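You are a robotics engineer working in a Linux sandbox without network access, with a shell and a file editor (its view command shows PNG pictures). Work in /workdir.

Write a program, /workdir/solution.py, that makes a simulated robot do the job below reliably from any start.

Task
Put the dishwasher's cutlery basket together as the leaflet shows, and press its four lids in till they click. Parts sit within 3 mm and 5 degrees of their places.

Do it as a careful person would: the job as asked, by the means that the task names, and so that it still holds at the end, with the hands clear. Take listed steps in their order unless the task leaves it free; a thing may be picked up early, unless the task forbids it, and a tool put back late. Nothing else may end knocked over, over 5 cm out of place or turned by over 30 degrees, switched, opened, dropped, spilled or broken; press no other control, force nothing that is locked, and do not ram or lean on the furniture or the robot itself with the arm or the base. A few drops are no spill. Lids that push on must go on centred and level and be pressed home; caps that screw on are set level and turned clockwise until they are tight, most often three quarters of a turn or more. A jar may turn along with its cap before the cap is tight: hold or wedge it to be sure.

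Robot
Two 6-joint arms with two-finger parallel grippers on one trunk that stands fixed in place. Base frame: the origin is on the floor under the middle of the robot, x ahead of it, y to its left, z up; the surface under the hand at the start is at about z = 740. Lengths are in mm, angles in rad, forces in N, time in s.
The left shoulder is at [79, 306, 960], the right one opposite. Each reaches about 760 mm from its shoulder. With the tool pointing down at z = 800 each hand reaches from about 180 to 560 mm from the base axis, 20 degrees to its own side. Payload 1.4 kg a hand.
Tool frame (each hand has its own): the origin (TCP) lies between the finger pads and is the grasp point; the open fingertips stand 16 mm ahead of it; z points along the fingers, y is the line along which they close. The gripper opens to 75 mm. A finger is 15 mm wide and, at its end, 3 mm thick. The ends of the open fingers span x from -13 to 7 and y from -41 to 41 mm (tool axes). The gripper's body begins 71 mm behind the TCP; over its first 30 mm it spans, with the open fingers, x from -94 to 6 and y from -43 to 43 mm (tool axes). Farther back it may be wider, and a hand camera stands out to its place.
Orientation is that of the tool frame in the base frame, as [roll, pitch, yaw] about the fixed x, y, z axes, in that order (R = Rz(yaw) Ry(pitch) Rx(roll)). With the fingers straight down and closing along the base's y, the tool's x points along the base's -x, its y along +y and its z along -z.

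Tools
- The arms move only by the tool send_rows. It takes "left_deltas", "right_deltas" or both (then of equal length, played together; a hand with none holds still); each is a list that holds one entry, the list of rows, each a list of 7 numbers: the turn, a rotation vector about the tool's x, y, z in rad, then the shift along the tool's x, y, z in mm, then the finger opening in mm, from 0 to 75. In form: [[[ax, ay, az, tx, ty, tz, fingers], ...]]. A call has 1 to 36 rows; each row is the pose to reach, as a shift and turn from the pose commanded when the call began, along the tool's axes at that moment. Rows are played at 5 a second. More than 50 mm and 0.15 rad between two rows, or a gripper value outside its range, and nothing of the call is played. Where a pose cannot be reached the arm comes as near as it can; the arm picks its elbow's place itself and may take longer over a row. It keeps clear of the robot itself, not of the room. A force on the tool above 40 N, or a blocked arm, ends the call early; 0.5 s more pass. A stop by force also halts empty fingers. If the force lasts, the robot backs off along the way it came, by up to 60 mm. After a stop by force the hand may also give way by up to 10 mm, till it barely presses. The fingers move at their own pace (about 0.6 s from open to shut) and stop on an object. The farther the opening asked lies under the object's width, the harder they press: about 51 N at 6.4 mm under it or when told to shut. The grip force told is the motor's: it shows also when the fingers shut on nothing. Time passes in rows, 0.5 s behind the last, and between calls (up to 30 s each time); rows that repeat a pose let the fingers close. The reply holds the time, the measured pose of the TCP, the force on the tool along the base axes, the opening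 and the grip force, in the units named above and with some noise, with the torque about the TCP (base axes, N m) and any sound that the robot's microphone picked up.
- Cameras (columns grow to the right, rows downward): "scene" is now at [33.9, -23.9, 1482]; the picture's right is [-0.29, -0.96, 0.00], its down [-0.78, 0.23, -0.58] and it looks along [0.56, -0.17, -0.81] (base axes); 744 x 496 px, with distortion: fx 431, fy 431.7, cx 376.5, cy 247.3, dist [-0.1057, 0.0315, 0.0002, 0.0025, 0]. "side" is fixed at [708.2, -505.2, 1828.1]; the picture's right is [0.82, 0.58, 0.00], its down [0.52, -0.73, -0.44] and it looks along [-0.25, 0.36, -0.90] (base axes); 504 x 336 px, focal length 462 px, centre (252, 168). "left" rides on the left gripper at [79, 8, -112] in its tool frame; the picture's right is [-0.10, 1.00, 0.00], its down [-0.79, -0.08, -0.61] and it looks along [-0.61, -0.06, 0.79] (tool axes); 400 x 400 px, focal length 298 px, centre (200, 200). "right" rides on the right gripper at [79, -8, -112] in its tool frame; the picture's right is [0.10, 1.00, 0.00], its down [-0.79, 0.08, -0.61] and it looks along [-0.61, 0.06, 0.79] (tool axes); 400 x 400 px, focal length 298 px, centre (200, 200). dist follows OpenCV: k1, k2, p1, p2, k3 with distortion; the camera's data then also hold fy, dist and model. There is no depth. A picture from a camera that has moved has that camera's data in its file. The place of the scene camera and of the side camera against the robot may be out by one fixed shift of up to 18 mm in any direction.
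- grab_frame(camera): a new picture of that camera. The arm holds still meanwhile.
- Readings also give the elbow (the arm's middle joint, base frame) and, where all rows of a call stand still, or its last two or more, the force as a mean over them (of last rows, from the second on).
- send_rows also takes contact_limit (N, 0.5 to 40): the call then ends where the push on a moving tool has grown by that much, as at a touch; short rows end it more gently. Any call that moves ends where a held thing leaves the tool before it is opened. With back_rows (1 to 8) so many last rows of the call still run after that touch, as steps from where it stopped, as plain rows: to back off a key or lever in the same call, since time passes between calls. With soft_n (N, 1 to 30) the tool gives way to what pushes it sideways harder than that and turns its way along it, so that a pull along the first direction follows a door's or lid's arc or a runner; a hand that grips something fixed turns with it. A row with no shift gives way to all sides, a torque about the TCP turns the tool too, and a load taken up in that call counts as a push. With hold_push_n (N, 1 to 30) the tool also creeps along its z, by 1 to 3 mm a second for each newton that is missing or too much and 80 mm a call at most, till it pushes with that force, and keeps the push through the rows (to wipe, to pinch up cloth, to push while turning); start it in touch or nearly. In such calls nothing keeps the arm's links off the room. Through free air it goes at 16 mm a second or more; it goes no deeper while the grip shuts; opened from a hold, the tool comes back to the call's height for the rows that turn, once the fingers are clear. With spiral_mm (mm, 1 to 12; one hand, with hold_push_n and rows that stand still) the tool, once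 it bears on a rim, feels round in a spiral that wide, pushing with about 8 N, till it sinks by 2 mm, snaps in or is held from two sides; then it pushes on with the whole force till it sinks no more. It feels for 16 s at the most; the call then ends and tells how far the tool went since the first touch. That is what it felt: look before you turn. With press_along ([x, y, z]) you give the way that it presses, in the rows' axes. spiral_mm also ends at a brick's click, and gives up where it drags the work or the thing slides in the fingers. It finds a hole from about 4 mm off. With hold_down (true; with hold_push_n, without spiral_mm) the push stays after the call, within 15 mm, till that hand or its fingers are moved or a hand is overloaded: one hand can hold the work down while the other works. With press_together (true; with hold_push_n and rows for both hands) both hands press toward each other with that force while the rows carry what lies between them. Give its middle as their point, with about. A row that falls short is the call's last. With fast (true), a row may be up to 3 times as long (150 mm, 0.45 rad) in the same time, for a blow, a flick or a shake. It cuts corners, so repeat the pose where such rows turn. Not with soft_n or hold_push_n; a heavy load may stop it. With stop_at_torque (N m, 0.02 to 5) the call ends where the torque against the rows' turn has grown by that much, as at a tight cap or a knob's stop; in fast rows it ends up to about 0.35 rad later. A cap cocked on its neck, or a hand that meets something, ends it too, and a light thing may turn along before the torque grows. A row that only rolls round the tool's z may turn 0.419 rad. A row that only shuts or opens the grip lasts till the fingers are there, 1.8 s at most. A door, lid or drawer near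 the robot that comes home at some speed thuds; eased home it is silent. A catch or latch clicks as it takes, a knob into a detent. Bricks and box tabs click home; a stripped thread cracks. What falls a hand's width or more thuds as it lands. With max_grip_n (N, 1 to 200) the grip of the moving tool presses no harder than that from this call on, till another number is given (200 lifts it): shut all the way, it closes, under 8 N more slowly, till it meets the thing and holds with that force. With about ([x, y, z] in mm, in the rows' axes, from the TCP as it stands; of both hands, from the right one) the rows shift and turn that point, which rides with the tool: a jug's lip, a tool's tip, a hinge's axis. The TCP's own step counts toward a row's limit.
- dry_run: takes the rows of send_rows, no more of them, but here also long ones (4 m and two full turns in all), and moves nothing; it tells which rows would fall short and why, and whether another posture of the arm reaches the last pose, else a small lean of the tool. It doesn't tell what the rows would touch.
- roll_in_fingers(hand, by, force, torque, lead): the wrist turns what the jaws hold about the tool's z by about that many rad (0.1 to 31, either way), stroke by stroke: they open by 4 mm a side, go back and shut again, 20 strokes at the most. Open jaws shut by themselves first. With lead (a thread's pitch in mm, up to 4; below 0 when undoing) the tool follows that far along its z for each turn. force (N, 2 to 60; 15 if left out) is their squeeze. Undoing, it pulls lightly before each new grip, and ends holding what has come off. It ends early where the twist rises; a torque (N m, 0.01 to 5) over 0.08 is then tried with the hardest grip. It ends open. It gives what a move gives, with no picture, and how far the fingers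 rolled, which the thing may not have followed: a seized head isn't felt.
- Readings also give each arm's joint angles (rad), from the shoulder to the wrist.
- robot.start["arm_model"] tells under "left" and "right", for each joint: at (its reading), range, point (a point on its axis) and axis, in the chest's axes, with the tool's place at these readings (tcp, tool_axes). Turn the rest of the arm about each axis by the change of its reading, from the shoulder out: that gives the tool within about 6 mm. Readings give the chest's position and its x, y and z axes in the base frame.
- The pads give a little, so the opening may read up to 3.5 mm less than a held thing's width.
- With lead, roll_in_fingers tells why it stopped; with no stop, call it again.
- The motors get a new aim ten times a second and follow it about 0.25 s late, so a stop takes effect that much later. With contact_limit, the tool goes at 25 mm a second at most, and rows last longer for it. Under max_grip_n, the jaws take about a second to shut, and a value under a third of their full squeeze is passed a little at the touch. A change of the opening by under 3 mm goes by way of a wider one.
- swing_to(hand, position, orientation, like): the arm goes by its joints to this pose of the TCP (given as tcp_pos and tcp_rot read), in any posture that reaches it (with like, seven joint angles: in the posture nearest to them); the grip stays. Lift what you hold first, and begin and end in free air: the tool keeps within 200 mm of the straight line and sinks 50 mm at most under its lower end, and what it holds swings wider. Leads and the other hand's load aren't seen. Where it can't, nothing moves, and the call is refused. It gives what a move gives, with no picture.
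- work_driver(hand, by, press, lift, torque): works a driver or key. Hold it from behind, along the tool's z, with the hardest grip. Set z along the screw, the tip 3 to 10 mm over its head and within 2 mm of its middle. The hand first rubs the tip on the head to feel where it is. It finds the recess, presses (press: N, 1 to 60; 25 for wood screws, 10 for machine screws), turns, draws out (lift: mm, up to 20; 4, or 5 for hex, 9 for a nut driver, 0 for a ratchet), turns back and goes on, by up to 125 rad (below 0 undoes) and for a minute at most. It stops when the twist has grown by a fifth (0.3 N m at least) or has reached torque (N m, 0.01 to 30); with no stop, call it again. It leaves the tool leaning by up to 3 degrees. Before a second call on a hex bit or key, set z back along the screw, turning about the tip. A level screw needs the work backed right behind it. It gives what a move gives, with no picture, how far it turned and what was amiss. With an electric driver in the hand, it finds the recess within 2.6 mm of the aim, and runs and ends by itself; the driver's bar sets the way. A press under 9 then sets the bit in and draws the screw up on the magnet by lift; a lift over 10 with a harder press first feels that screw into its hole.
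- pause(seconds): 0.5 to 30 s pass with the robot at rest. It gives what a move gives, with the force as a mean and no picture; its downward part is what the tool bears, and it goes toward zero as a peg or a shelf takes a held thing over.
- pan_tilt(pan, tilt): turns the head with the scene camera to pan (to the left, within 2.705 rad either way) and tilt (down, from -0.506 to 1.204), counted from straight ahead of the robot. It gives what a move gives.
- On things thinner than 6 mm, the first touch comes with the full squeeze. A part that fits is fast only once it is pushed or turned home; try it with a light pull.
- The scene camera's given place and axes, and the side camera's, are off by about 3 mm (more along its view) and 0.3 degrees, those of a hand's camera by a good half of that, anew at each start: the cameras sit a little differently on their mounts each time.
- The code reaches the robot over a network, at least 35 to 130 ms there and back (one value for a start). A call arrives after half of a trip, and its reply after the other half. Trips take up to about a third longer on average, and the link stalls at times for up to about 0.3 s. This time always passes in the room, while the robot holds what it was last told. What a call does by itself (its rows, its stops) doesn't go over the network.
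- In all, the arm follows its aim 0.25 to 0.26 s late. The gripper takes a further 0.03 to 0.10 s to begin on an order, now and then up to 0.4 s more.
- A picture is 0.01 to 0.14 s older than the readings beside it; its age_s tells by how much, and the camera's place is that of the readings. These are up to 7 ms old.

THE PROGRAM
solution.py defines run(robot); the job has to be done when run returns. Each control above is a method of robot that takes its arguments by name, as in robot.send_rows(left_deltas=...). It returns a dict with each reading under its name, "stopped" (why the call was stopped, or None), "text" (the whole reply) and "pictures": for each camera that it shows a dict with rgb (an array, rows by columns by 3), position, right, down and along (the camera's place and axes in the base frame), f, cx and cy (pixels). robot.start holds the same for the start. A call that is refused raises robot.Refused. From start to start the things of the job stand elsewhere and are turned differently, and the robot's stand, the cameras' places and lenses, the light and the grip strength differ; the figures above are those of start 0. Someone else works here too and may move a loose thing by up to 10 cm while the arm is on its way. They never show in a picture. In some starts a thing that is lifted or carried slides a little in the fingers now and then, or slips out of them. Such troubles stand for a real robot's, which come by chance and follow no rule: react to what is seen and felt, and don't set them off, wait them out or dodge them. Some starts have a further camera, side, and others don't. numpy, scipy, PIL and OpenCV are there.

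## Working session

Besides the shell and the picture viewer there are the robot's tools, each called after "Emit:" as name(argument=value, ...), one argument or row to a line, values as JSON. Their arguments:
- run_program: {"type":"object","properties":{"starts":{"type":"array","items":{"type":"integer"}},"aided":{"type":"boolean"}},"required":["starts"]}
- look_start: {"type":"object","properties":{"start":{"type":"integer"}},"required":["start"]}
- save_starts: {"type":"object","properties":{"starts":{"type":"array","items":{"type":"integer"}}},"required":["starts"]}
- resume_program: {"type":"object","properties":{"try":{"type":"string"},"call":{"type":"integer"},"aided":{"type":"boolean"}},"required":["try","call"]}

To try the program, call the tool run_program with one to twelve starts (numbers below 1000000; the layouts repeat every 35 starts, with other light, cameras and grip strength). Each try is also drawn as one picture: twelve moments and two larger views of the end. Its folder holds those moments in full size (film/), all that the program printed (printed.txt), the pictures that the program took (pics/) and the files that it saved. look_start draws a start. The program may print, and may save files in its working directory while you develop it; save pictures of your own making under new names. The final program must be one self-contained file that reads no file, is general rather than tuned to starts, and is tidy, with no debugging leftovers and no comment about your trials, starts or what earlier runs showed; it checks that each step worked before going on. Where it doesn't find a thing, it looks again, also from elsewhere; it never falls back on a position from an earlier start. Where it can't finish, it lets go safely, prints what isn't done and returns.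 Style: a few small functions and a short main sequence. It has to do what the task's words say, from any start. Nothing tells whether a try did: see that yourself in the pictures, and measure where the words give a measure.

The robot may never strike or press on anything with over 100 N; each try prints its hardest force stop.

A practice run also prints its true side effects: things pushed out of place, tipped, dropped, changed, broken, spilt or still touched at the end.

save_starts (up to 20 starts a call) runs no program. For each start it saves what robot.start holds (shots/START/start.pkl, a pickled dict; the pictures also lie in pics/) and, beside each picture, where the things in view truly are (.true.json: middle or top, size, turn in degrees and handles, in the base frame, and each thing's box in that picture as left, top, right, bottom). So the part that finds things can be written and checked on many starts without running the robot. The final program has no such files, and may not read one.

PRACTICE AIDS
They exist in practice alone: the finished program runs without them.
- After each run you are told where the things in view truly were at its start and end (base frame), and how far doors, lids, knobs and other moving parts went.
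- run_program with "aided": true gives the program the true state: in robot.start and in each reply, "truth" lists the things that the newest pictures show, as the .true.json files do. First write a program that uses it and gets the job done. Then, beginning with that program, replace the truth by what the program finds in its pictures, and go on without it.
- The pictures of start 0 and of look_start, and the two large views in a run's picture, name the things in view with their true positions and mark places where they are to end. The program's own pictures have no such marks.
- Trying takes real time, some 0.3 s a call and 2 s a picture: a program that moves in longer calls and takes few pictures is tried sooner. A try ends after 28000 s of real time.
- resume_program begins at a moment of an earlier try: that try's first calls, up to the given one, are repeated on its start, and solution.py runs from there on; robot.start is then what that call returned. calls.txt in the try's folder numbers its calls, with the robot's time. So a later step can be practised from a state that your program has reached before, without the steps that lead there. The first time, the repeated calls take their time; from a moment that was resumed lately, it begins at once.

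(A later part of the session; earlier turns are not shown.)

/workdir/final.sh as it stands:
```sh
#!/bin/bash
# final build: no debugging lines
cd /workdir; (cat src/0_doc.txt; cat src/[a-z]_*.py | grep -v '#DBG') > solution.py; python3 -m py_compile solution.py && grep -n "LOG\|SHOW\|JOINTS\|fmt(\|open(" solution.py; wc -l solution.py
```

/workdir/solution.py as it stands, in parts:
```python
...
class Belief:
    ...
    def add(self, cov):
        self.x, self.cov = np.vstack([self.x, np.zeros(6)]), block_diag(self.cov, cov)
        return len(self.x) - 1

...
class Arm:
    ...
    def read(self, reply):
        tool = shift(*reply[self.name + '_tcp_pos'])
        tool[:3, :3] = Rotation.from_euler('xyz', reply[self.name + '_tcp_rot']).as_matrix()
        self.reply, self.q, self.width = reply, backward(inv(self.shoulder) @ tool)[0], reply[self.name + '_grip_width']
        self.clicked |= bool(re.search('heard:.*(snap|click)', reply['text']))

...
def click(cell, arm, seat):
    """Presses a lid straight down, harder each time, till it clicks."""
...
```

```bash
cd /workdir; sed -n 1,270p src/g_job.py
```

```text
# ---------------------------------------------------------------- planning

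RIM, BAR = 95.0, 127.75
FLATWISE = np.vstack([pinch(0, 5, 11.5, 90, range(-20, 6, 5)), pinch(0, -5, 11.5, 90, range(10, 36, 5))])
LOOSE_LID = np.vstack([FLATWISE, pinch(0, 0, 11.5, 0, range(-20, 31, 5))])
FALLEN = {  # a plate that lies on its face is pinched between its slot and its edge, or by its bar
    DIVIDER: turn('x', np.pi / 2) @ np.vstack([pinch(x, 52, -1.5, way, range(-15, 61, 15)) for x in (-27.3, 27.3) for way in (-90, 90)]),
    HANDLE: turn('x', np.pi / 2) @ np.vstack([pinch(0, BAR, -4, way, range(-15, 31, 15)) for way in (0, 180)])}
Part = collections.namedtuple('Part', 'kind thing seat pose')  # a loose lid, or a plate in a seat of a thing, at a pose on that thing


def cornered(kind, seat, inward, z, tilt=1):
    """A part's pose over its seat, tilted so that a corner on the camera's side leads; that corner is z above the rim."""
    side, raised = (np.array([-np.sign(inv(seat)[0, 3]), -1, 0]), (5, 7)) if kind is LID else (np.array([-1, 0, 0]), (11, 0))
    corner, slope = side * kind.half, tilt * side[:2] * raised / (2 * kind.half[:2])
    return seat @ shift(*corner - side * inward + (0, 0, RIM - seat[2, 3] + z)) @ twist([-slope[1], slope[0], 0, 0, 0, 0]) @ shift(*-corner)


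def hover(kind, seat, z=None):
    """Where a part waits over its seat; a lid keeps wide of the handle's bar."""
    if kind is LID:
        return shift(y=10 * np.sign(seat[1, 3])) @ cornered(kind, seat, 0, z or 44)
    return cornered(kind, seat, 0, z or 40)


def stations(kind, seat):
    """The poses of a part on its way into a seat that try the arm's reach the most."""
    return np.array([seat, cornered(kind, seat, 0, 0, 0), hover(kind, seat)])


def lifted(poses):
    return poses[..., None, :, :] @ shift(z=np.array([0, 50]))


def room(arm, ways, grips):
    """For each way (a row of a part's poses) and each grip, the least room that is left in the joints."""
    return arm.solve(ways[..., None, :, :] @ grips)[1].min(-2)


def width_at(kind, grip):
    return kind.widths[np.argmax(np.abs(grip[:3, 1]))]


def crosswise(kind, grip):
    """Whether a grip is one with which the part cannot be put in."""
    return width_at(kind, grip) != width_at(kind, kind.grips[0])


def face_on(kind, grip):
    return kind in PLATES and crosswise(kind, grip)


def opening_for(kind, grip):
    return width_at(kind, grip) + (3.5 if kind is DIVIDER and face_on(kind, grip) else 18)


def backed(kind, grip, mm):
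    """A grip drawn back by so much: toward the part's top, or along the fingers from a plate's face."""
    return grip @ shift(z=-np.array(mm)) if face_on(kind, grip) else shift(z=np.array(mm)) @ grip


def graspable(cell, arm, part, grip, but=()):
    """Whether the open hand can come down on a part, seeing it past the robot's own body, in a way that has not failed before."""
    place, opening = part.thing.pose() @ part.pose, opening_for(part.kind, grip)
    tools = place @ backed(part.kind, grip, [12 * face_on(part.kind, grip), 20, 45])
    if any(mm < 6 and degrees < 3 for mm, degrees in (apart(place @ grip, tool) for tool in cell.failed)):
        return False
    if hidden(BODY.boxes, (tools[1] @ arm.mount)[:3, 3], apply(place, shape_of(part.kind).skin)).mean() > .3:
        return False
    return cell.leeway(arm, tools, opening, [part.thing, *but]) > 7 and (part.thing.kind in (LID, *PLATES) or cell.leeway(arm, tools, opening) > 3)


def lying(lid, place):
    """A lid as it would lie at some place."""
    return Part(LID, lid, None, inv(lid.pose()) @ place)


def lid_holds(lid):
    """Parts and grips for a lid that is only to be laid elsewhere: as it lies, or so that the shutting fingers twist it into line."""
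    return [([lying(lid, way) for way in both_ways(lid.pose() @ turn('z', np.array(angles) * DEG))], grips)
            for angles, grips in (([0], LOOSE_LID), ([-30, 30], FLATWISE))]


def hemmed_in(cell):
    """A function that tells which lids the basket would keep the hands from, at some place and with some margin."""
    tall = [thing for thing in cell.things if thing.kind is not LID]

    def hands(lid):
        return [apply(lid.pose() @ part.pose @ grip, hand(opening_for(LID, grip)))
                for parts, grips in lid_holds(lid) for part in parts for arm in cell.arms
                for grip in grips[room(arm, lifted(lid.pose() @ part.pose), grips) > .05] if graspable(cell, arm, part, grip, tall)]
    options = [(lid, points) for lid in cell.all(LID) if (points := hands(lid))]
    return lambda place, margin: {lid for lid, points in options if all(gap(apply(inv(place), one), cell.basket.shape.solids) < margin for one in points)}


def supply(cell, kind):
    """The parts of a kind that are still to be put in, each both ways round."""
    lying = [(thing, None, np.eye(4)) for thing in cell.all(kind)]
    standing = [(t, i, t.kind.seats[i][1]) for t in cell.things if t.kind is not BASKET for i in t.filled if t.kind.seats[i][0] is kind]
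    return [Part(kind, thing, seat, way) for thing, seat, pose in lying + standing for way in both_ways(pose)]


def empty_seats(cell, kind):
    return [index for index, (k, _) in enumerate(BASKET.seats) if k is kind and index not in cell.basket.filled]


def plans(cell, parts, grips, ways, merit=0):
    """Carries of one of the parts along one of the ways, the easiest first: arm, part, grip, the way's index."""
    sources = np.array([part.thing.pose() @ part.pose for part in parts])
    rooms = np.array([np.minimum(room(arm, lifted(sources), grips)[:, None], room(arm, ways, grips)) for arm in cell.arms])
    merit = np.minimum(rooms, .3) + (merit - apart(sources[:, None], ways[:, 0])[0] / 3000)[..., None]
    merit += .05 * cell.whim(2, len(parts), 1, len(grips))
    can_take = functools.cache(lambda arm, part, grip: graspable(cell, cell.arms[arm], parts[part], grips[grip]))
    enough = rooms > max(.05 - .01 * cell.setbacks, .02)
    for arm, part, way, grip in np.argwhere(enough)[np.argsort(-merit[enough])]:
        if can_take(arm, part, grip) and cell.leeway(cell.arms[arm], ways[way, 0] @ grips[grip], 14.0, cell.all(LID)) > 4:
            yield cell.arms[arm], parts[part], grips[grip], way


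def seat_ways(cell, index):
    kind, seat = BASKET.seats[index]
    return cell.basket.pose() @ np.array([stations(kind, way) for way in both_ways(seat)])


def seating_plan(cell, parts, index):
    """The easiest way to bring one of some like parts to a seat: arm, part, grip, way; or None."""
    return next(plans(cell, parts, parts[0].kind.grips, seat_ways(cell, index)), None)


def hardest_first(cell, parts):
    """The empty seats for some like parts, those first to which the fewest of them can be brought."""
    def choices(index):
        return sum(seating_plan(cell, parts[i:i + 2], index) is not None for i in range(0, len(parts), 2))
    return sorted(empty_seats(cell, parts[0].kind), key=lambda index: (choices(index), seat_ease(cell, cell.basket.pose(), index)))


def seat_for(cell, arm):
    """A seat that can be reached with a part as it is held, if possible the one that it was taken for: index, pose; or None."""
    kind, grip = arm.load.kind, arm.load.grip
    for index in sorted(empty_seats(cell, kind), key=lambda index: index != arm.load.bound_for):
        ways = seat_ways(cell, index)
        rooms = room(arm, ways, grip[None])[:, 0] - 9 * (cell.clearance(apply(ways[:, 0] @ grip, hand(14.0)), cell.all(LID)) < 2)
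        if rooms.max() > .01 and not crosswise(kind, grip):
            return index, both_ways(BASKET.seats[index][1])[np.argmax(rooms)]


def seat_room(arm, places, index, grips):
    """For poses of the basket, the room in the joints with the best of some grips at one seat."""
    kind, seat = BASKET.seats[index]
    solids = shape_of(BASKET, frozenset(range(8 * (kind is LID))) - {index}).solids
    return np.max([room(arm, places[..., None, :, :] @ stations(kind, way), grips[gap(apply(way @ grips, hand(14.0)), solids) > 4]).max(-1, initial=-1)
                   for way in both_ways(seat)], 0)


def holds(cell, arm, kind):
    """The grips with which an arm can take every plate of a kind; a lid can be laid ready for any grip."""
    if kind is LID:
        return LID.grips
    rooms = room(arm, lifted(np.array([part.thing.pose() @ part.pose for part in supply(cell, kind)])), kind.grips)
    return kind.grips[np.maximum(rooms[::2], rooms[1::2]).min(0) > .06]


def seat_ease(cell, places, index):
    return np.max([seat_room(arm, places, index, holds(cell, arm, BASKET.seats[index][0])) for arm in cell.arms], 0)


def ease(cell, places):
    """For poses of the basket, the room in the joints at the hardest of its empty seats."""
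    return np.min([seat_ease(cell, places, index) for index in range(len(BASKET.seats)) if index not in cell.basket.filled], 0)


def grid(area, step, degrees):
    x, y, yaw = np.meshgrid(*(np.arange(*span, step) for span in area.T), np.arange(0, 180, degrees) * DEG)
    return (shift(x, y, TABLE) @ turn('z', yaw)).reshape(-1, 4, 4)


def footprint(kind, places):
    return apply(places, shape_of(kind).skin[shape_of(kind).skin[:, 2] == 0])


def inside(area, kind, places):
    corners = apply(places, kind.half * [(1, 1, 0), (1, -1, 0), (-1, 1, 0), (-1, -1, 0)])[..., :2]
    return ((corners > area[0]) & (corners < area[1])).all((-1, -2))


def spacing(kind, places, other, poses):
    """For each of the places of one kind, the gap between its outline and those of another kind at some poses."""
    block = np.array([[-other.half, other.half]])
    return np.min([gap(apply(inv(pose), footprint(kind, places)), block) for pose in poses], 0)


# ---------------------------------------------------------------- picking and placing

def grasp(cell, arm, part, grip):
    """Shuts the fingers on a part; gives the grip that came about."""
    thing, width = part.thing, width_at(part.kind, grip)
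    LOG('plan', arm.name, part.kind.name, part.seat, fmt(thing.pose() @ part.pose @ grip), 'room', arm.solve(thing.pose() @ part.pose @ grip)[1].round(2))  #DBG

    def goal(z):
        return thing.pose() @ part.pose @ backed(part.kind, grip, z)
    cell.failed.append(goal(0))
    if not cell.other(arm).load:
        cell.park(cell.other(arm))
    arm.opening = opening_for(part.kind, grip)
    cell.approach(arm, thing, goal(45))
    arm.settle(goal(22))
    cell.confirm(arm, thing)
    arm.line(goal(0), step=5)
    if apart(arm.pose(), goal(0))[0] > 5:
        cell.lose(thing)
    arm.settle(goal(0), 1.2, 5)
    miss = untwist(inv(goal(0)) @ arm.pose())
    arm.fingers(0.0)
    arm.clicked = False
    LOG('grasp', thing.kind.name, 'miss', miss * ([57] * 3 + [1] * 3), 'after', untwist(inv(goal(0)) @ arm.pose()) * ([57] * 3 + [1] * 3), 'width', arm.width)  #DBG
    if not width - 2 < arm.width < width + 4:
        cell.lose(thing)
    cell.failed.pop()
    return grip @ twist(miss * (0, 1, 0, 1, 0, 1))


def take(cell, arm, part, grip, bound_for):
    arm.load = Load(arm, part, grasp(cell, arm, part, grip), bound_for)
    if part.seat is None:
        cell.things.remove(part.thing)
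    else:
        part.thing.filled -= {part.seat}
    arm.rise(150)


def release(arm):
    arm.load = None
    arm.fingers(arm.width + 8)
    arm.rise(45)


def free_spots(cell, lid, way):
    """Places for a lid, each both ways round, that are off the way that the basket is to go; and the room about them."""
    spots = grid(cell.area, 10, 30)
    spots = spots[inside(cell.area + [[0, -10], [0, 10]], LID, spots)]
    free = np.min([spacing(LID, spots, BASKET, way[-1:]) - 12] + [spacing(LID, spots, t.kind, [t.pose()]) for t in cell.things if t is not lid], 0)
    spots, free = spots[free > 8], free[free > 8]
    off_way = spacing(LID, spots, BASKET, way[::-2]) > 10
    return both_ways(spots[off_way]), np.repeat(np.minimum(free[off_way], 40), 2)


def lay_down(cell, arm, spot):
    lid = arm.load.part.thing
    cell.failed.append(spot @ arm.load.grip)
    cell.travel(arm, spot @ shift(z=50) @ arm.load.grip)
    gauge(cell, arm)
    arm.settle(spot @ shift(z=10) @ arm.load.grip, 2)
    for push in (0, 1.5):
        advance(arm, spot @ shift(z=-2), push=push)
        if arm.load.pose()[2, 3] < TABLE + 5:
            break
    else:
        raise Trouble('the lid does not come down on the table')
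    LOG('aside', fmt(spot), fmt(arm.load.pose()))  #DBG
    cell.failed.pop()
    lid.put(spot, 2, 3)
    cell.things.append(lid)
    release(arm)
    cell.confirm(arm, lid)


def set_aside(cell, lid, way, seats, ready):
    """Lays a lid handy for some seats, or quite ready for the first, off the way (poses) that the basket is to go; tells whether it could."""
```

```bash
cd /workdir; sed -n 271,540p src/g_job.py
```

```text
    spots, free = free_spots(cell, lid, way)
    if not len(spots):
        return False
    direct, by_relay = -1, -1
    for arm in cell.arms:
        at_seat = np.array([max(seat_room(arm, way[-1], i, grip[None]) for i in seats) for grip in LID.grips])
        direct = np.maximum(direct, np.minimum(room(arm, lifted(spots), LID.grips), at_seat).max(1))
        by_relay = np.maximum(by_relay, np.minimum(room(arm, lifted(spots), LOOSE_LID[::2]).max(1), at_seat.max()))
    direct, by_relay = (np.repeat(np.clip(rooms.reshape(-1, 2).max(1), 0, .2), 2) for rooms in (direct, by_relay))
    keep = direct > .02 if ready else apart(spots, lid.pose())[0] > 10 + 20 * cell.setbacks
    spots, merit = spots[keep], (2 * direct + by_relay + free / 100)[keep]
    seatable = functools.cache(lambda i: seating_plan(cell, [lying(lid, spot) for spot in spots[2 * i:2 * i + 2]], seats[0]))
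    for arm, part, grip, index in itertools.chain(*(plans(cell, *hold, lifted(spots), merit) for hold in lid_holds(lid))):
        if (not ready or seatable(index // 2)) and graspable(cell, arm, lying(lid, spots[index]), grip):
            take(cell, arm, part, grip, None)
            lay_down(cell, arm, spots[index])
            return True
    return False


def put_back(cell, arm):
    """Lays a held lid on a free spot, or stands a held plate in an empty slot of its stand."""
    kind, thing = arm.load.part[:2]
    if kind is LID:
        spots, free = free_spots(cell, thing, cell.basket.pose()[None])
        rooms = np.minimum(room(arm, lifted(spots), arm.load.grip[None])[:, 0], .2)
        for index in np.argsort(-rooms - free / 400):
            if rooms[index] > .02 and graspable(cell, arm, lying(thing, spots[index] @ shift(z=4)), arm.load.grip):
                return lay_down(cell, arm, spots[index])
        raise Trouble('there is no free spot for a lid')
    slots = [(t, i, way) for t in cell.all(RACK if kind is DIVIDER else STAND) for i in set(range(len(t.kind.seats))) - t.filled
             for way in both_ways(t.kind.seats[i][1])]
    if not slots or face_on(kind, arm.load.grip):
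        raise Trouble(f'there is no slot for the {kind.name}')
    thing, seat, pose = max(slots, key=lambda slot: arm.solve(slot[0].pose() @ slot[2] @ arm.load.grip)[1])
    cell.descend(arm, thing.pose() @ pose @ shift(z=110) @ arm.load.grip)
    gauge(cell, arm)
    if not any(feed(cell, arm, thing, pose @ shift(y=aside)) for aside in ASIDES):
        raise Trouble(f'the {kind.name} does not go back into its slot')
    thing.filled |= {seat}
    release(arm)


def drag_grip(cell, way, lids):
    """The easiest arm and grip with which to draw the basket along a way, once some lids are gone; or None."""
    basket, opening = cell.basket, opening_for(BASKET, BASKET.grips[0])
    grips = (both_ways(np.eye(4))[:, None] @ BASKET.grips).reshape(-1, 4, 4)
    options = [(spare, arm, grip) for arm in cell.arms for spare, grip in zip(room(arm, lifted(way), grips).min(0), grips) if spare > .05]
    for _, arm, grip in sorted(options, key=lambda option: -option[0]):
        if graspable(cell, arm, Part(BASKET, basket, None, np.eye(4)), grip) and cell.leeway(arm, way @ grip, opening, [basket] + lids) > 10:
            return arm, grip


def drag_plan(cell):
    """Where the basket's seats or a lid are hard to reach: its best way to a better place, the lids in the way, arm, grip; or None."""
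    start, best, hemmed = cell.basket.pose(), (np.inf, None), hemmed_in(cell)
    present, stuck = ease(cell, start[None])[0], hemmed(start, 8)
    if present > (.055 if cell.basket.filled else .12) and not stuck:
        return None
    least = .08 if stuck else max(present + .05, .08)
    places = grid(np.array([(370, -160), (540, 120)]), 15, 15)
    places = both_ways(places[inside(cell.area, BASKET, places)])
    places = places[apart(start, places)[1] <= 90]
    rooms = ease(cell, places)
    costs = sum(apart(start, places)) - 400 * np.minimum(rooms, .2) + 20 * cell.whim(len(places))
    for cost, place in sorted(zip(costs[rooms > least], places[rooms > least]), key=lambda pair: pair[0]):
        if cost > best[0]:
            break
        way = np.vstack([start[None], between(start, place, 15)])
        free = min(spacing(t.kind, t.pose(), BASKET, way[len(way) // 3:]) - 12 - 6 * (t.kind is STAND) for t in cell.all(RACK) + cell.all(STAND))
        lids = [lid for lid in cell.all(LID) if spacing(LID, lid.pose(), BASKET, way) < 10 or spacing(LID, lid.pose(), BASKET, way[-1:]) < 22]
        lids += list(hemmed(place, 15) - set(lids)) if free > 8 else []
        cost += 70 * len(lids) + 3 * max(30 - free, 0)
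        if free > 8 and cost < best[0] and stuck.isdisjoint(lids) and (hold := drag_grip(cell, way, lids)) and all(len(free_spots(cell, lid, way)[0]) for lid in lids):
            best = cost, (way, lids, *hold)
    return best[1]


def draw_basket(cell, way, lids, arm, grip):
    """Clears the basket's way of lids and draws it along by its wall."""
    basket = cell.basket
    LOG('drag', arm.name, fmt(basket.pose()), '->', fmt(way[-1]), 'lids', len(lids), 'ease', ease(cell, way[-1:]))  #DBG
    if not all(set_aside(cell, lid, way, empty_seats(cell, LID), False) for lid in lids):
        raise Trouble('a lid cannot be cleared out of the way')
    grip = grasp(cell, arm, Part(BASKET, basket, None, np.eye(4)), grip)
    arm.line(*(shift(z=2) @ way @ grip), way[-1] @ grip, step=10, push=0)
    arm.line(way[-1] @ grip, push=0)
    basket.put(arm.pose() @ inv(grip), 3, 5)
    release(arm)
    cell.confirm(arm, basket)


# ---------------------------------------------------------------- getting back a plate that has slipped out

def meeting(cell, giver, kind, hold):
    """Where in the air the other hand can best take a plate over, fit to put it in: the plate's pose, its way round, grip; or None."""
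    taker, random, best = cell.other(giver), np.random.default_rng(cell.setbacks), (-np.inf, None)
    x, y, z, heading, *tilt = random.uniform((330, -120, 930, 0, -1, -.4), (480, 120, 1030, 2 * np.pi, 1, .4), (9000, 6)).T
    places = shift(x, y, z) @ turn('z', heading) @ turn('x', tilt[0]) @ turn('y', tilt[1])
    places = places[giver.solve(places @ hold)[1] > .1]
    places = places[cell.clearance(apply(places @ hold, hand(75.0)[::5])) > 30]
    for way, grip in itertools.product(both_ways(np.eye(4)), np.vstack([kind.grips, shift(x=-10) @ kind.grips])):
        between_hands = cdist(apply(hold, hand(width_at(kind, hold))), apply(way @ grip, hand(opening_for(kind, grip)))).min()
        at_seat = max(seat_room(taker, cell.basket.pose(), index, grip[None]) for index in empty_seats(cell, kind))
        rooms = np.minimum(giver.solve(places @ hold)[1], room(taker, lifted(places @ way), grip[None])[:, 0])
        merit = np.where(rooms > .1, np.minimum(rooms, .3) + places[:, 2, 2] / 2, -np.inf) + 2 * np.clip(at_seat, 0, .15) + min(between_hands, 20) / 50
        if between_hands > 6 and (at_seat > .02 or face_on(kind, hold)) and merit.max(initial=-np.inf) > best[0]:
            best = merit.max(), (places[merit.argmax()], way, grip)
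    return best[1]


def pick_up(cell, plate, index):
    """Takes a fallen plate by its upper edge if that stands free, or else by its face."""
    kind, bar = plate.kind, shift(z=BAR)
    twists = bar @ turn('x', np.array([0, -15, 15] if kind is HANDLE else [0]) * DEG) @ inv(bar)  # the shutting fingers twist a handle into line
    parts = [Part(kind, plate, None, way) for way in both_ways(twists)]
    aloft = shift(z=100) @ both_ways(plate.pose())[:, None]
    by_face = (plan for plan in plans(cell, parts, FALLEN[kind], aloft, -.15 * (np.arange(len(parts))[:, None] > 1)) if meeting(cell, plan[0], kind, plan[2]))
    if not (plan := plate.pose()[2, 2] > .55 and seating_plan(cell, parts[:2], index) or next(by_face, None)):
        cell.failed.clear()
        cell.lose(plate, 'cannot be picked up')
    plate.loosen(2, 3)
    if not inspect(cell, plan[0], plate, plate.kind.middle, 3, kind.repeats):
        cell.lose(plate)
    take(cell, *plan[:3], index)


def hand_over(cell, giver):
    """Passes a plate that is held by its face to the other hand."""
    load, taker = giver.load, cell.other(giver)
    gauge(cell, giver)
    if not (plan := meeting(cell, giver, load.kind, load.grip)):
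        raise Trouble(f'the {load.kind.name} cannot be handed over')
    place, way, grip = plan
    LOG('meeting', fmt(place), fmt(place @ load.grip), fmt(place @ way @ grip))  #DBG
    cell.travel(giver, place @ load.grip)
    inspect(cell, taker, load, load.kind.middle, 6)
    taker.load, giver.load = Load(taker, load.part, grasp(cell, taker, Part(load.kind, load, None, way), grip), load.bound_for), None
    giver.fingers(opening_for(load.kind, load.grip))
    giver.line(giver.pose() @ shift(z=-50))
    cell.park(giver)


# ---------------------------------------------------------------- putting a part in

ASIDES = (0, 0, 1, -1, 0, 2, -2)  # mm by which one try after the other is aimed to the side


def advance(arm, *goals, step=4, push=0):
    """Moves the held part through some poses; gives by how much its highest corner stayed above the last."""
    corners = arm.load.kind.half * [(1, 1, 0), (1, -1, 0), (-1, 1, 0), (-1, -1, 0)]
    arm.line(*(goal @ arm.load.grip for goal in goals), step=step, push=push)
    short = (apply(arm.load.pose(), corners) - apply(goals[-1], corners))[:, 2].max()
    LOG('   advance', 'push', round(push, 1), 'short', short.round(1), 'err', untwist(inv(goals[-1]) @ arm.load.pose()) * ([57] * 3 + [1] * 3), 'z', (arm.load.pose()[2, 3] - TABLE).round(1))  #DBG
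    return short


def coax(arm, *goals):
    """Moves the held part through some poses, with a light push if need be; tells whether it got there."""
    return advance(arm, *goals) < 2 or any(advance(arm, goals[-1], push=push) < 2 for push in (.7, 1.4))


def feed(cell, arm, stand, seat):
    """Lets a plate into a stand's slot, one end first; tells whether it went in."""
    def at(z, tilt=1):
        return stand.pose() @ cornered(arm.load.kind, seat, 0, z - RIM, tilt)
    arm.settle(at(27) @ arm.load.grip, 1.5)
    stand.loosen(1, 2)
    cell.confirm(arm, stand)
    arm.settle(at(25) @ arm.load.grip)
    return coax(arm, at(15)) and coax(arm, at(9)) and coax(arm, at(6, 0))


def enter(cell, arm, seat, aside):
    """Brings one corner of the part in first, lays it against the wall and lets the rest down."""
    kind, basket = arm.load.kind, cell.basket
    inset = np.array([2.5, 1.5, 0])

    def at(inward, z, tilt=1):
        return basket.pose() @ cornered(kind, seat, inward, z, tilt) @ shift(y=aside)
    if kind is LID:
        arm.line(basket.pose() @ hover(kind, seat, 8) @ arm.load.grip)
    arm.settle(at(inset, 5) @ arm.load.grip, 1.5)
    cell.confirm(arm, basket)
    arm.settle(at(inset, 3) @ arm.load.grip)
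    basket.loosen(1, 2)
    return coax(arm, at(inset, -4)) and coax(arm, at(-1.5, -4), at(-1.2, -4.5, 0))


def lower(cell, arm, seat):
    """Lets a plate down in short steps. Where it catches, it is eased back, aimed anew and tried a little to one side."""
    def height():
        return (inv(cell.basket.pose() @ seat) @ arm.load.pose())[2, 3]
    for aside in (0, 0, 1.2, -1.2, 2.2, -2.2):
        cell.basket.loosen(1, 2)
        cell.confirm(arm, cell.basket)
        place, push = cell.basket.pose() @ seat @ shift(y=aside), 0
        advance(arm, place @ shift(z=height()))
        while push < 3 and (start := height()) > 1.5:
            short = advance(arm, place @ shift(z=max(start - (6 if start > 76 or push > 1 else 10), -1.5)), step=5, push=push)
            push = np.clip(push + .3 * short, 0, 2.9) if start - height() > 2 else push + 1.4
        if height() < 6:
            return True
        advance(arm, place @ shift(z=height() + 5))
    return False


def click(cell, arm, seat):
    """Presses a lid straight down, harder each time, till it clicks."""
    place = cell.basket.pose() @ seat
    for push in (0, 5, 10, 15, 20, 25):
        if not arm.clicked:
            advance(arm, place, push=push)
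    advance(arm, place, push=1)
    return arm.clicked


def inspect(cell, arm, plate, point, *search):
    """Looks at a point of a plate broadside; tells whether the plate was seen."""
    for distance in (280, 350):
        if view := cell.glance(arm, apply(plate.pose(), point), distance, plate.pose()[:3, 1]):
            study(cell, [view], BENCH)
            if cell.see(view, plate, *search):
                return True
    return False


def gauge(cell, arm, view=None):
    """Measures how a part lies in the fingers now: a lid by the hand's own camera, a plate broadside by the other hand's."""
    load, helper = arm.load, cell.other(arm)
    if load.kind is LID or face_on(load.kind, load.grip):
        load.loosen(4, (2.5, 0, 3))
        cell.see(view or arm.look(), load, 4)
    else:
        load.loosen(7, (5, 0, 9))
        inspect(cell, helper, load, (0, 0, 10), 9, load.slid(0, .5, 1, 1.5, 2, 2.5))
        cell.park(helper)
    LOG('gauge', cell.belief.x[load.row] * ([57] * 3 + [1] * 3), 'width', arm.width)  #DBG


def withdraw(arm, basket, seat):
    kind, place = arm.load.kind, basket.pose() @ seat
    clear = place @ shift(z=max((inv(place) @ arm.load.pose())[2, 3], RIM + 8 - seat[2, 3]))
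    arm.line(*(pose @ arm.load.grip for pose in (clear, basket.pose() @ hover(kind, seat, 8), basket.pose() @ hover(kind, seat))), push=0)
    basket.loosen(2, 5)


def insert(cell, arm, index, seat):
    """One try at putting the held part into a seat of the basket."""
    load, basket, home = arm.load, cell.basket, False
    gauge(cell, arm, cell.approach(arm, basket, basket.pose() @ hover(load.kind, seat) @ load.grip))
    load.tries += 1
    try:
        home = enter(cell, arm, seat, ASIDES[load.tries - 1]) and (click if load.kind is LID else lower)(cell, arm, seat)
    finally:
        if not home and arm.width > EMPTY:
            LOG('RETRY')  #DBG
            withdraw(arm, basket, seat)
    if home:
        basket.filled, cell.setbacks = basket.filled | {index}, 0
        LOG('===== done', load.kind.name, index)  #DBG
        release(arm)
        basket.loosen(1, 3)
        cell.confirm(arm, basket)
```

```bash
cd /workdir; cat > src/0_doc.txt <<'EOF'
"""Puts the cutlery basket together: three dividers, then the handle, then four lids pressed in till they click.

The parts are found and followed by fitting their edges to the pictures of the hand cameras. A Kalman filter takes from
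these fits where the things stand, how a part lies in the fingers, and by how much the arms' readings are off. Whatever
is not where it was, or has slipped out of a hand, is searched for again before the job goes on.
"""
EOF
./final.sh; python3 - <<'EOF'
import ast,re,collections
src=open('/workdir/solution.py').read()
t=ast.parse(src)
names=collections.Counter(re.findall(r'[A-Za-z_]\w*',src))
for n in ast.walk(t):
    if isinstance(n,(ast.FunctionDef,ast.ClassDef)) and names[n.name]<2: print('unused',n.name)
for n in t.body:
    if isinstance(n,ast.Assign):
        for x in ast.walk(n.targets[0]):
            if isinstance(x,ast.Name) and names[x.id]<2: print('unused const',x.id)
    if isinstance(n,(ast.Import,ast.ImportFrom)):
        for a in n.names:
            if names[(a.asname or a.name)]<2: print('unused import',a.name)
# unused locals / args
for f in ast.walk(t):
    if isinstance(f,ast.FunctionDef):
        st=set();ld=set()
        for x in ast.walk(f):
            if isinstance(x,ast.Name): (st if isinstance(x.ctx,ast.Store) else ld).add(x.id)
        for a in f.args.args: st.add(a.arg)
        u=st-ld-{'_','self'}
        if u: print(f.name,u)
attrs=collections.Counter(x.attr for x in ast.walk(t) if isinstance(x,ast.Attribute) and isinstance(x.ctx,ast.Load))
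for x in ast.walk(t):
    if isinstance(x,ast.Attribute) and isinstance(x.ctx,ast.Store) and not attrs[x.attr]: print('attr',x.attr)
print(max(map(len,src.splitlines())))
EOF
grep -n "#" solution.py | cut -c1-170
```

```text
1529 solution.py
unused run
167
24:# ---------------------------------------------------------------- poses (4 x 4 matrices, singly or stacked)
67:# ---------------------------------------------------------------- arm kinematics
71:STIFFNESS = np.array([80, 80, 80, 10, 10, 10])  # N m per rad
100:# ---------------------------------------------------------------- the parts, built of boxes about the middle of their underside
138:        self.widths = widths  # between fingers that close along its x, y or z
238:# ---------------------------------------------------------------- seeing: the parts' edges are fitted to the hand cameras' pictures
419:# ---------------------------------------------------------------- what is believed about the arms' errors and the things' places
497:# ---------------------------------------------------------------- an arm
499:EMPTY = .9  # mm: fingers nearer together than this hold nothing
527:        self.aim, self.unsure = self.q, 0.0  # the robot's aim is not told, and is unsure after a call that was cut short
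619:# ---------------------------------------------------------------- the work cell: both arms and the things on the table
625:LIKENESS = {BASKET: (.17, .16), RACK: (.4, .28), STAND: (.33, .23), LID: (.42, .3), DIVIDER: (.3, .22), HANDLE: (.3, .22)}  # near, far
767:# ---------------------------------------------------------------- finding the things
909:# ---------------------------------------------------------------- planning
914:FALLEN = {  # a plate that lies on its face is pinched between its slot and its edge, or by its bar
917:Part = collections.namedtuple('Part', 'kind thing seat pose')  # a loose lid, or a plate in a seat of a thing, at a pose on that thing
1100:# ---------------------------------------------------------------- picking and placing
1265:# ---------------------------------------------------------------- getting back a plate that has slipped out
1287:    twists = bar @ turn('x', np.array([0, -15, 15] if kind is HANDLE else [0]) * DEG) @ inv(bar)  # the shutting fingers twist a handle into line
1315:# ---------------------------------------------------------------- putting a part in
1317:ASIDES = (0, 0, 1, -1, 0, 2, -2)  # mm by which one try after the other is aimed to the side
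1434:# ---------------------------------------------------------------- the job
```

```bash
cd /workdir; cp solution.py old/final_047.py; rm -rf old/src_047; cp -r src old/src_047
```

```text
(no output)
```

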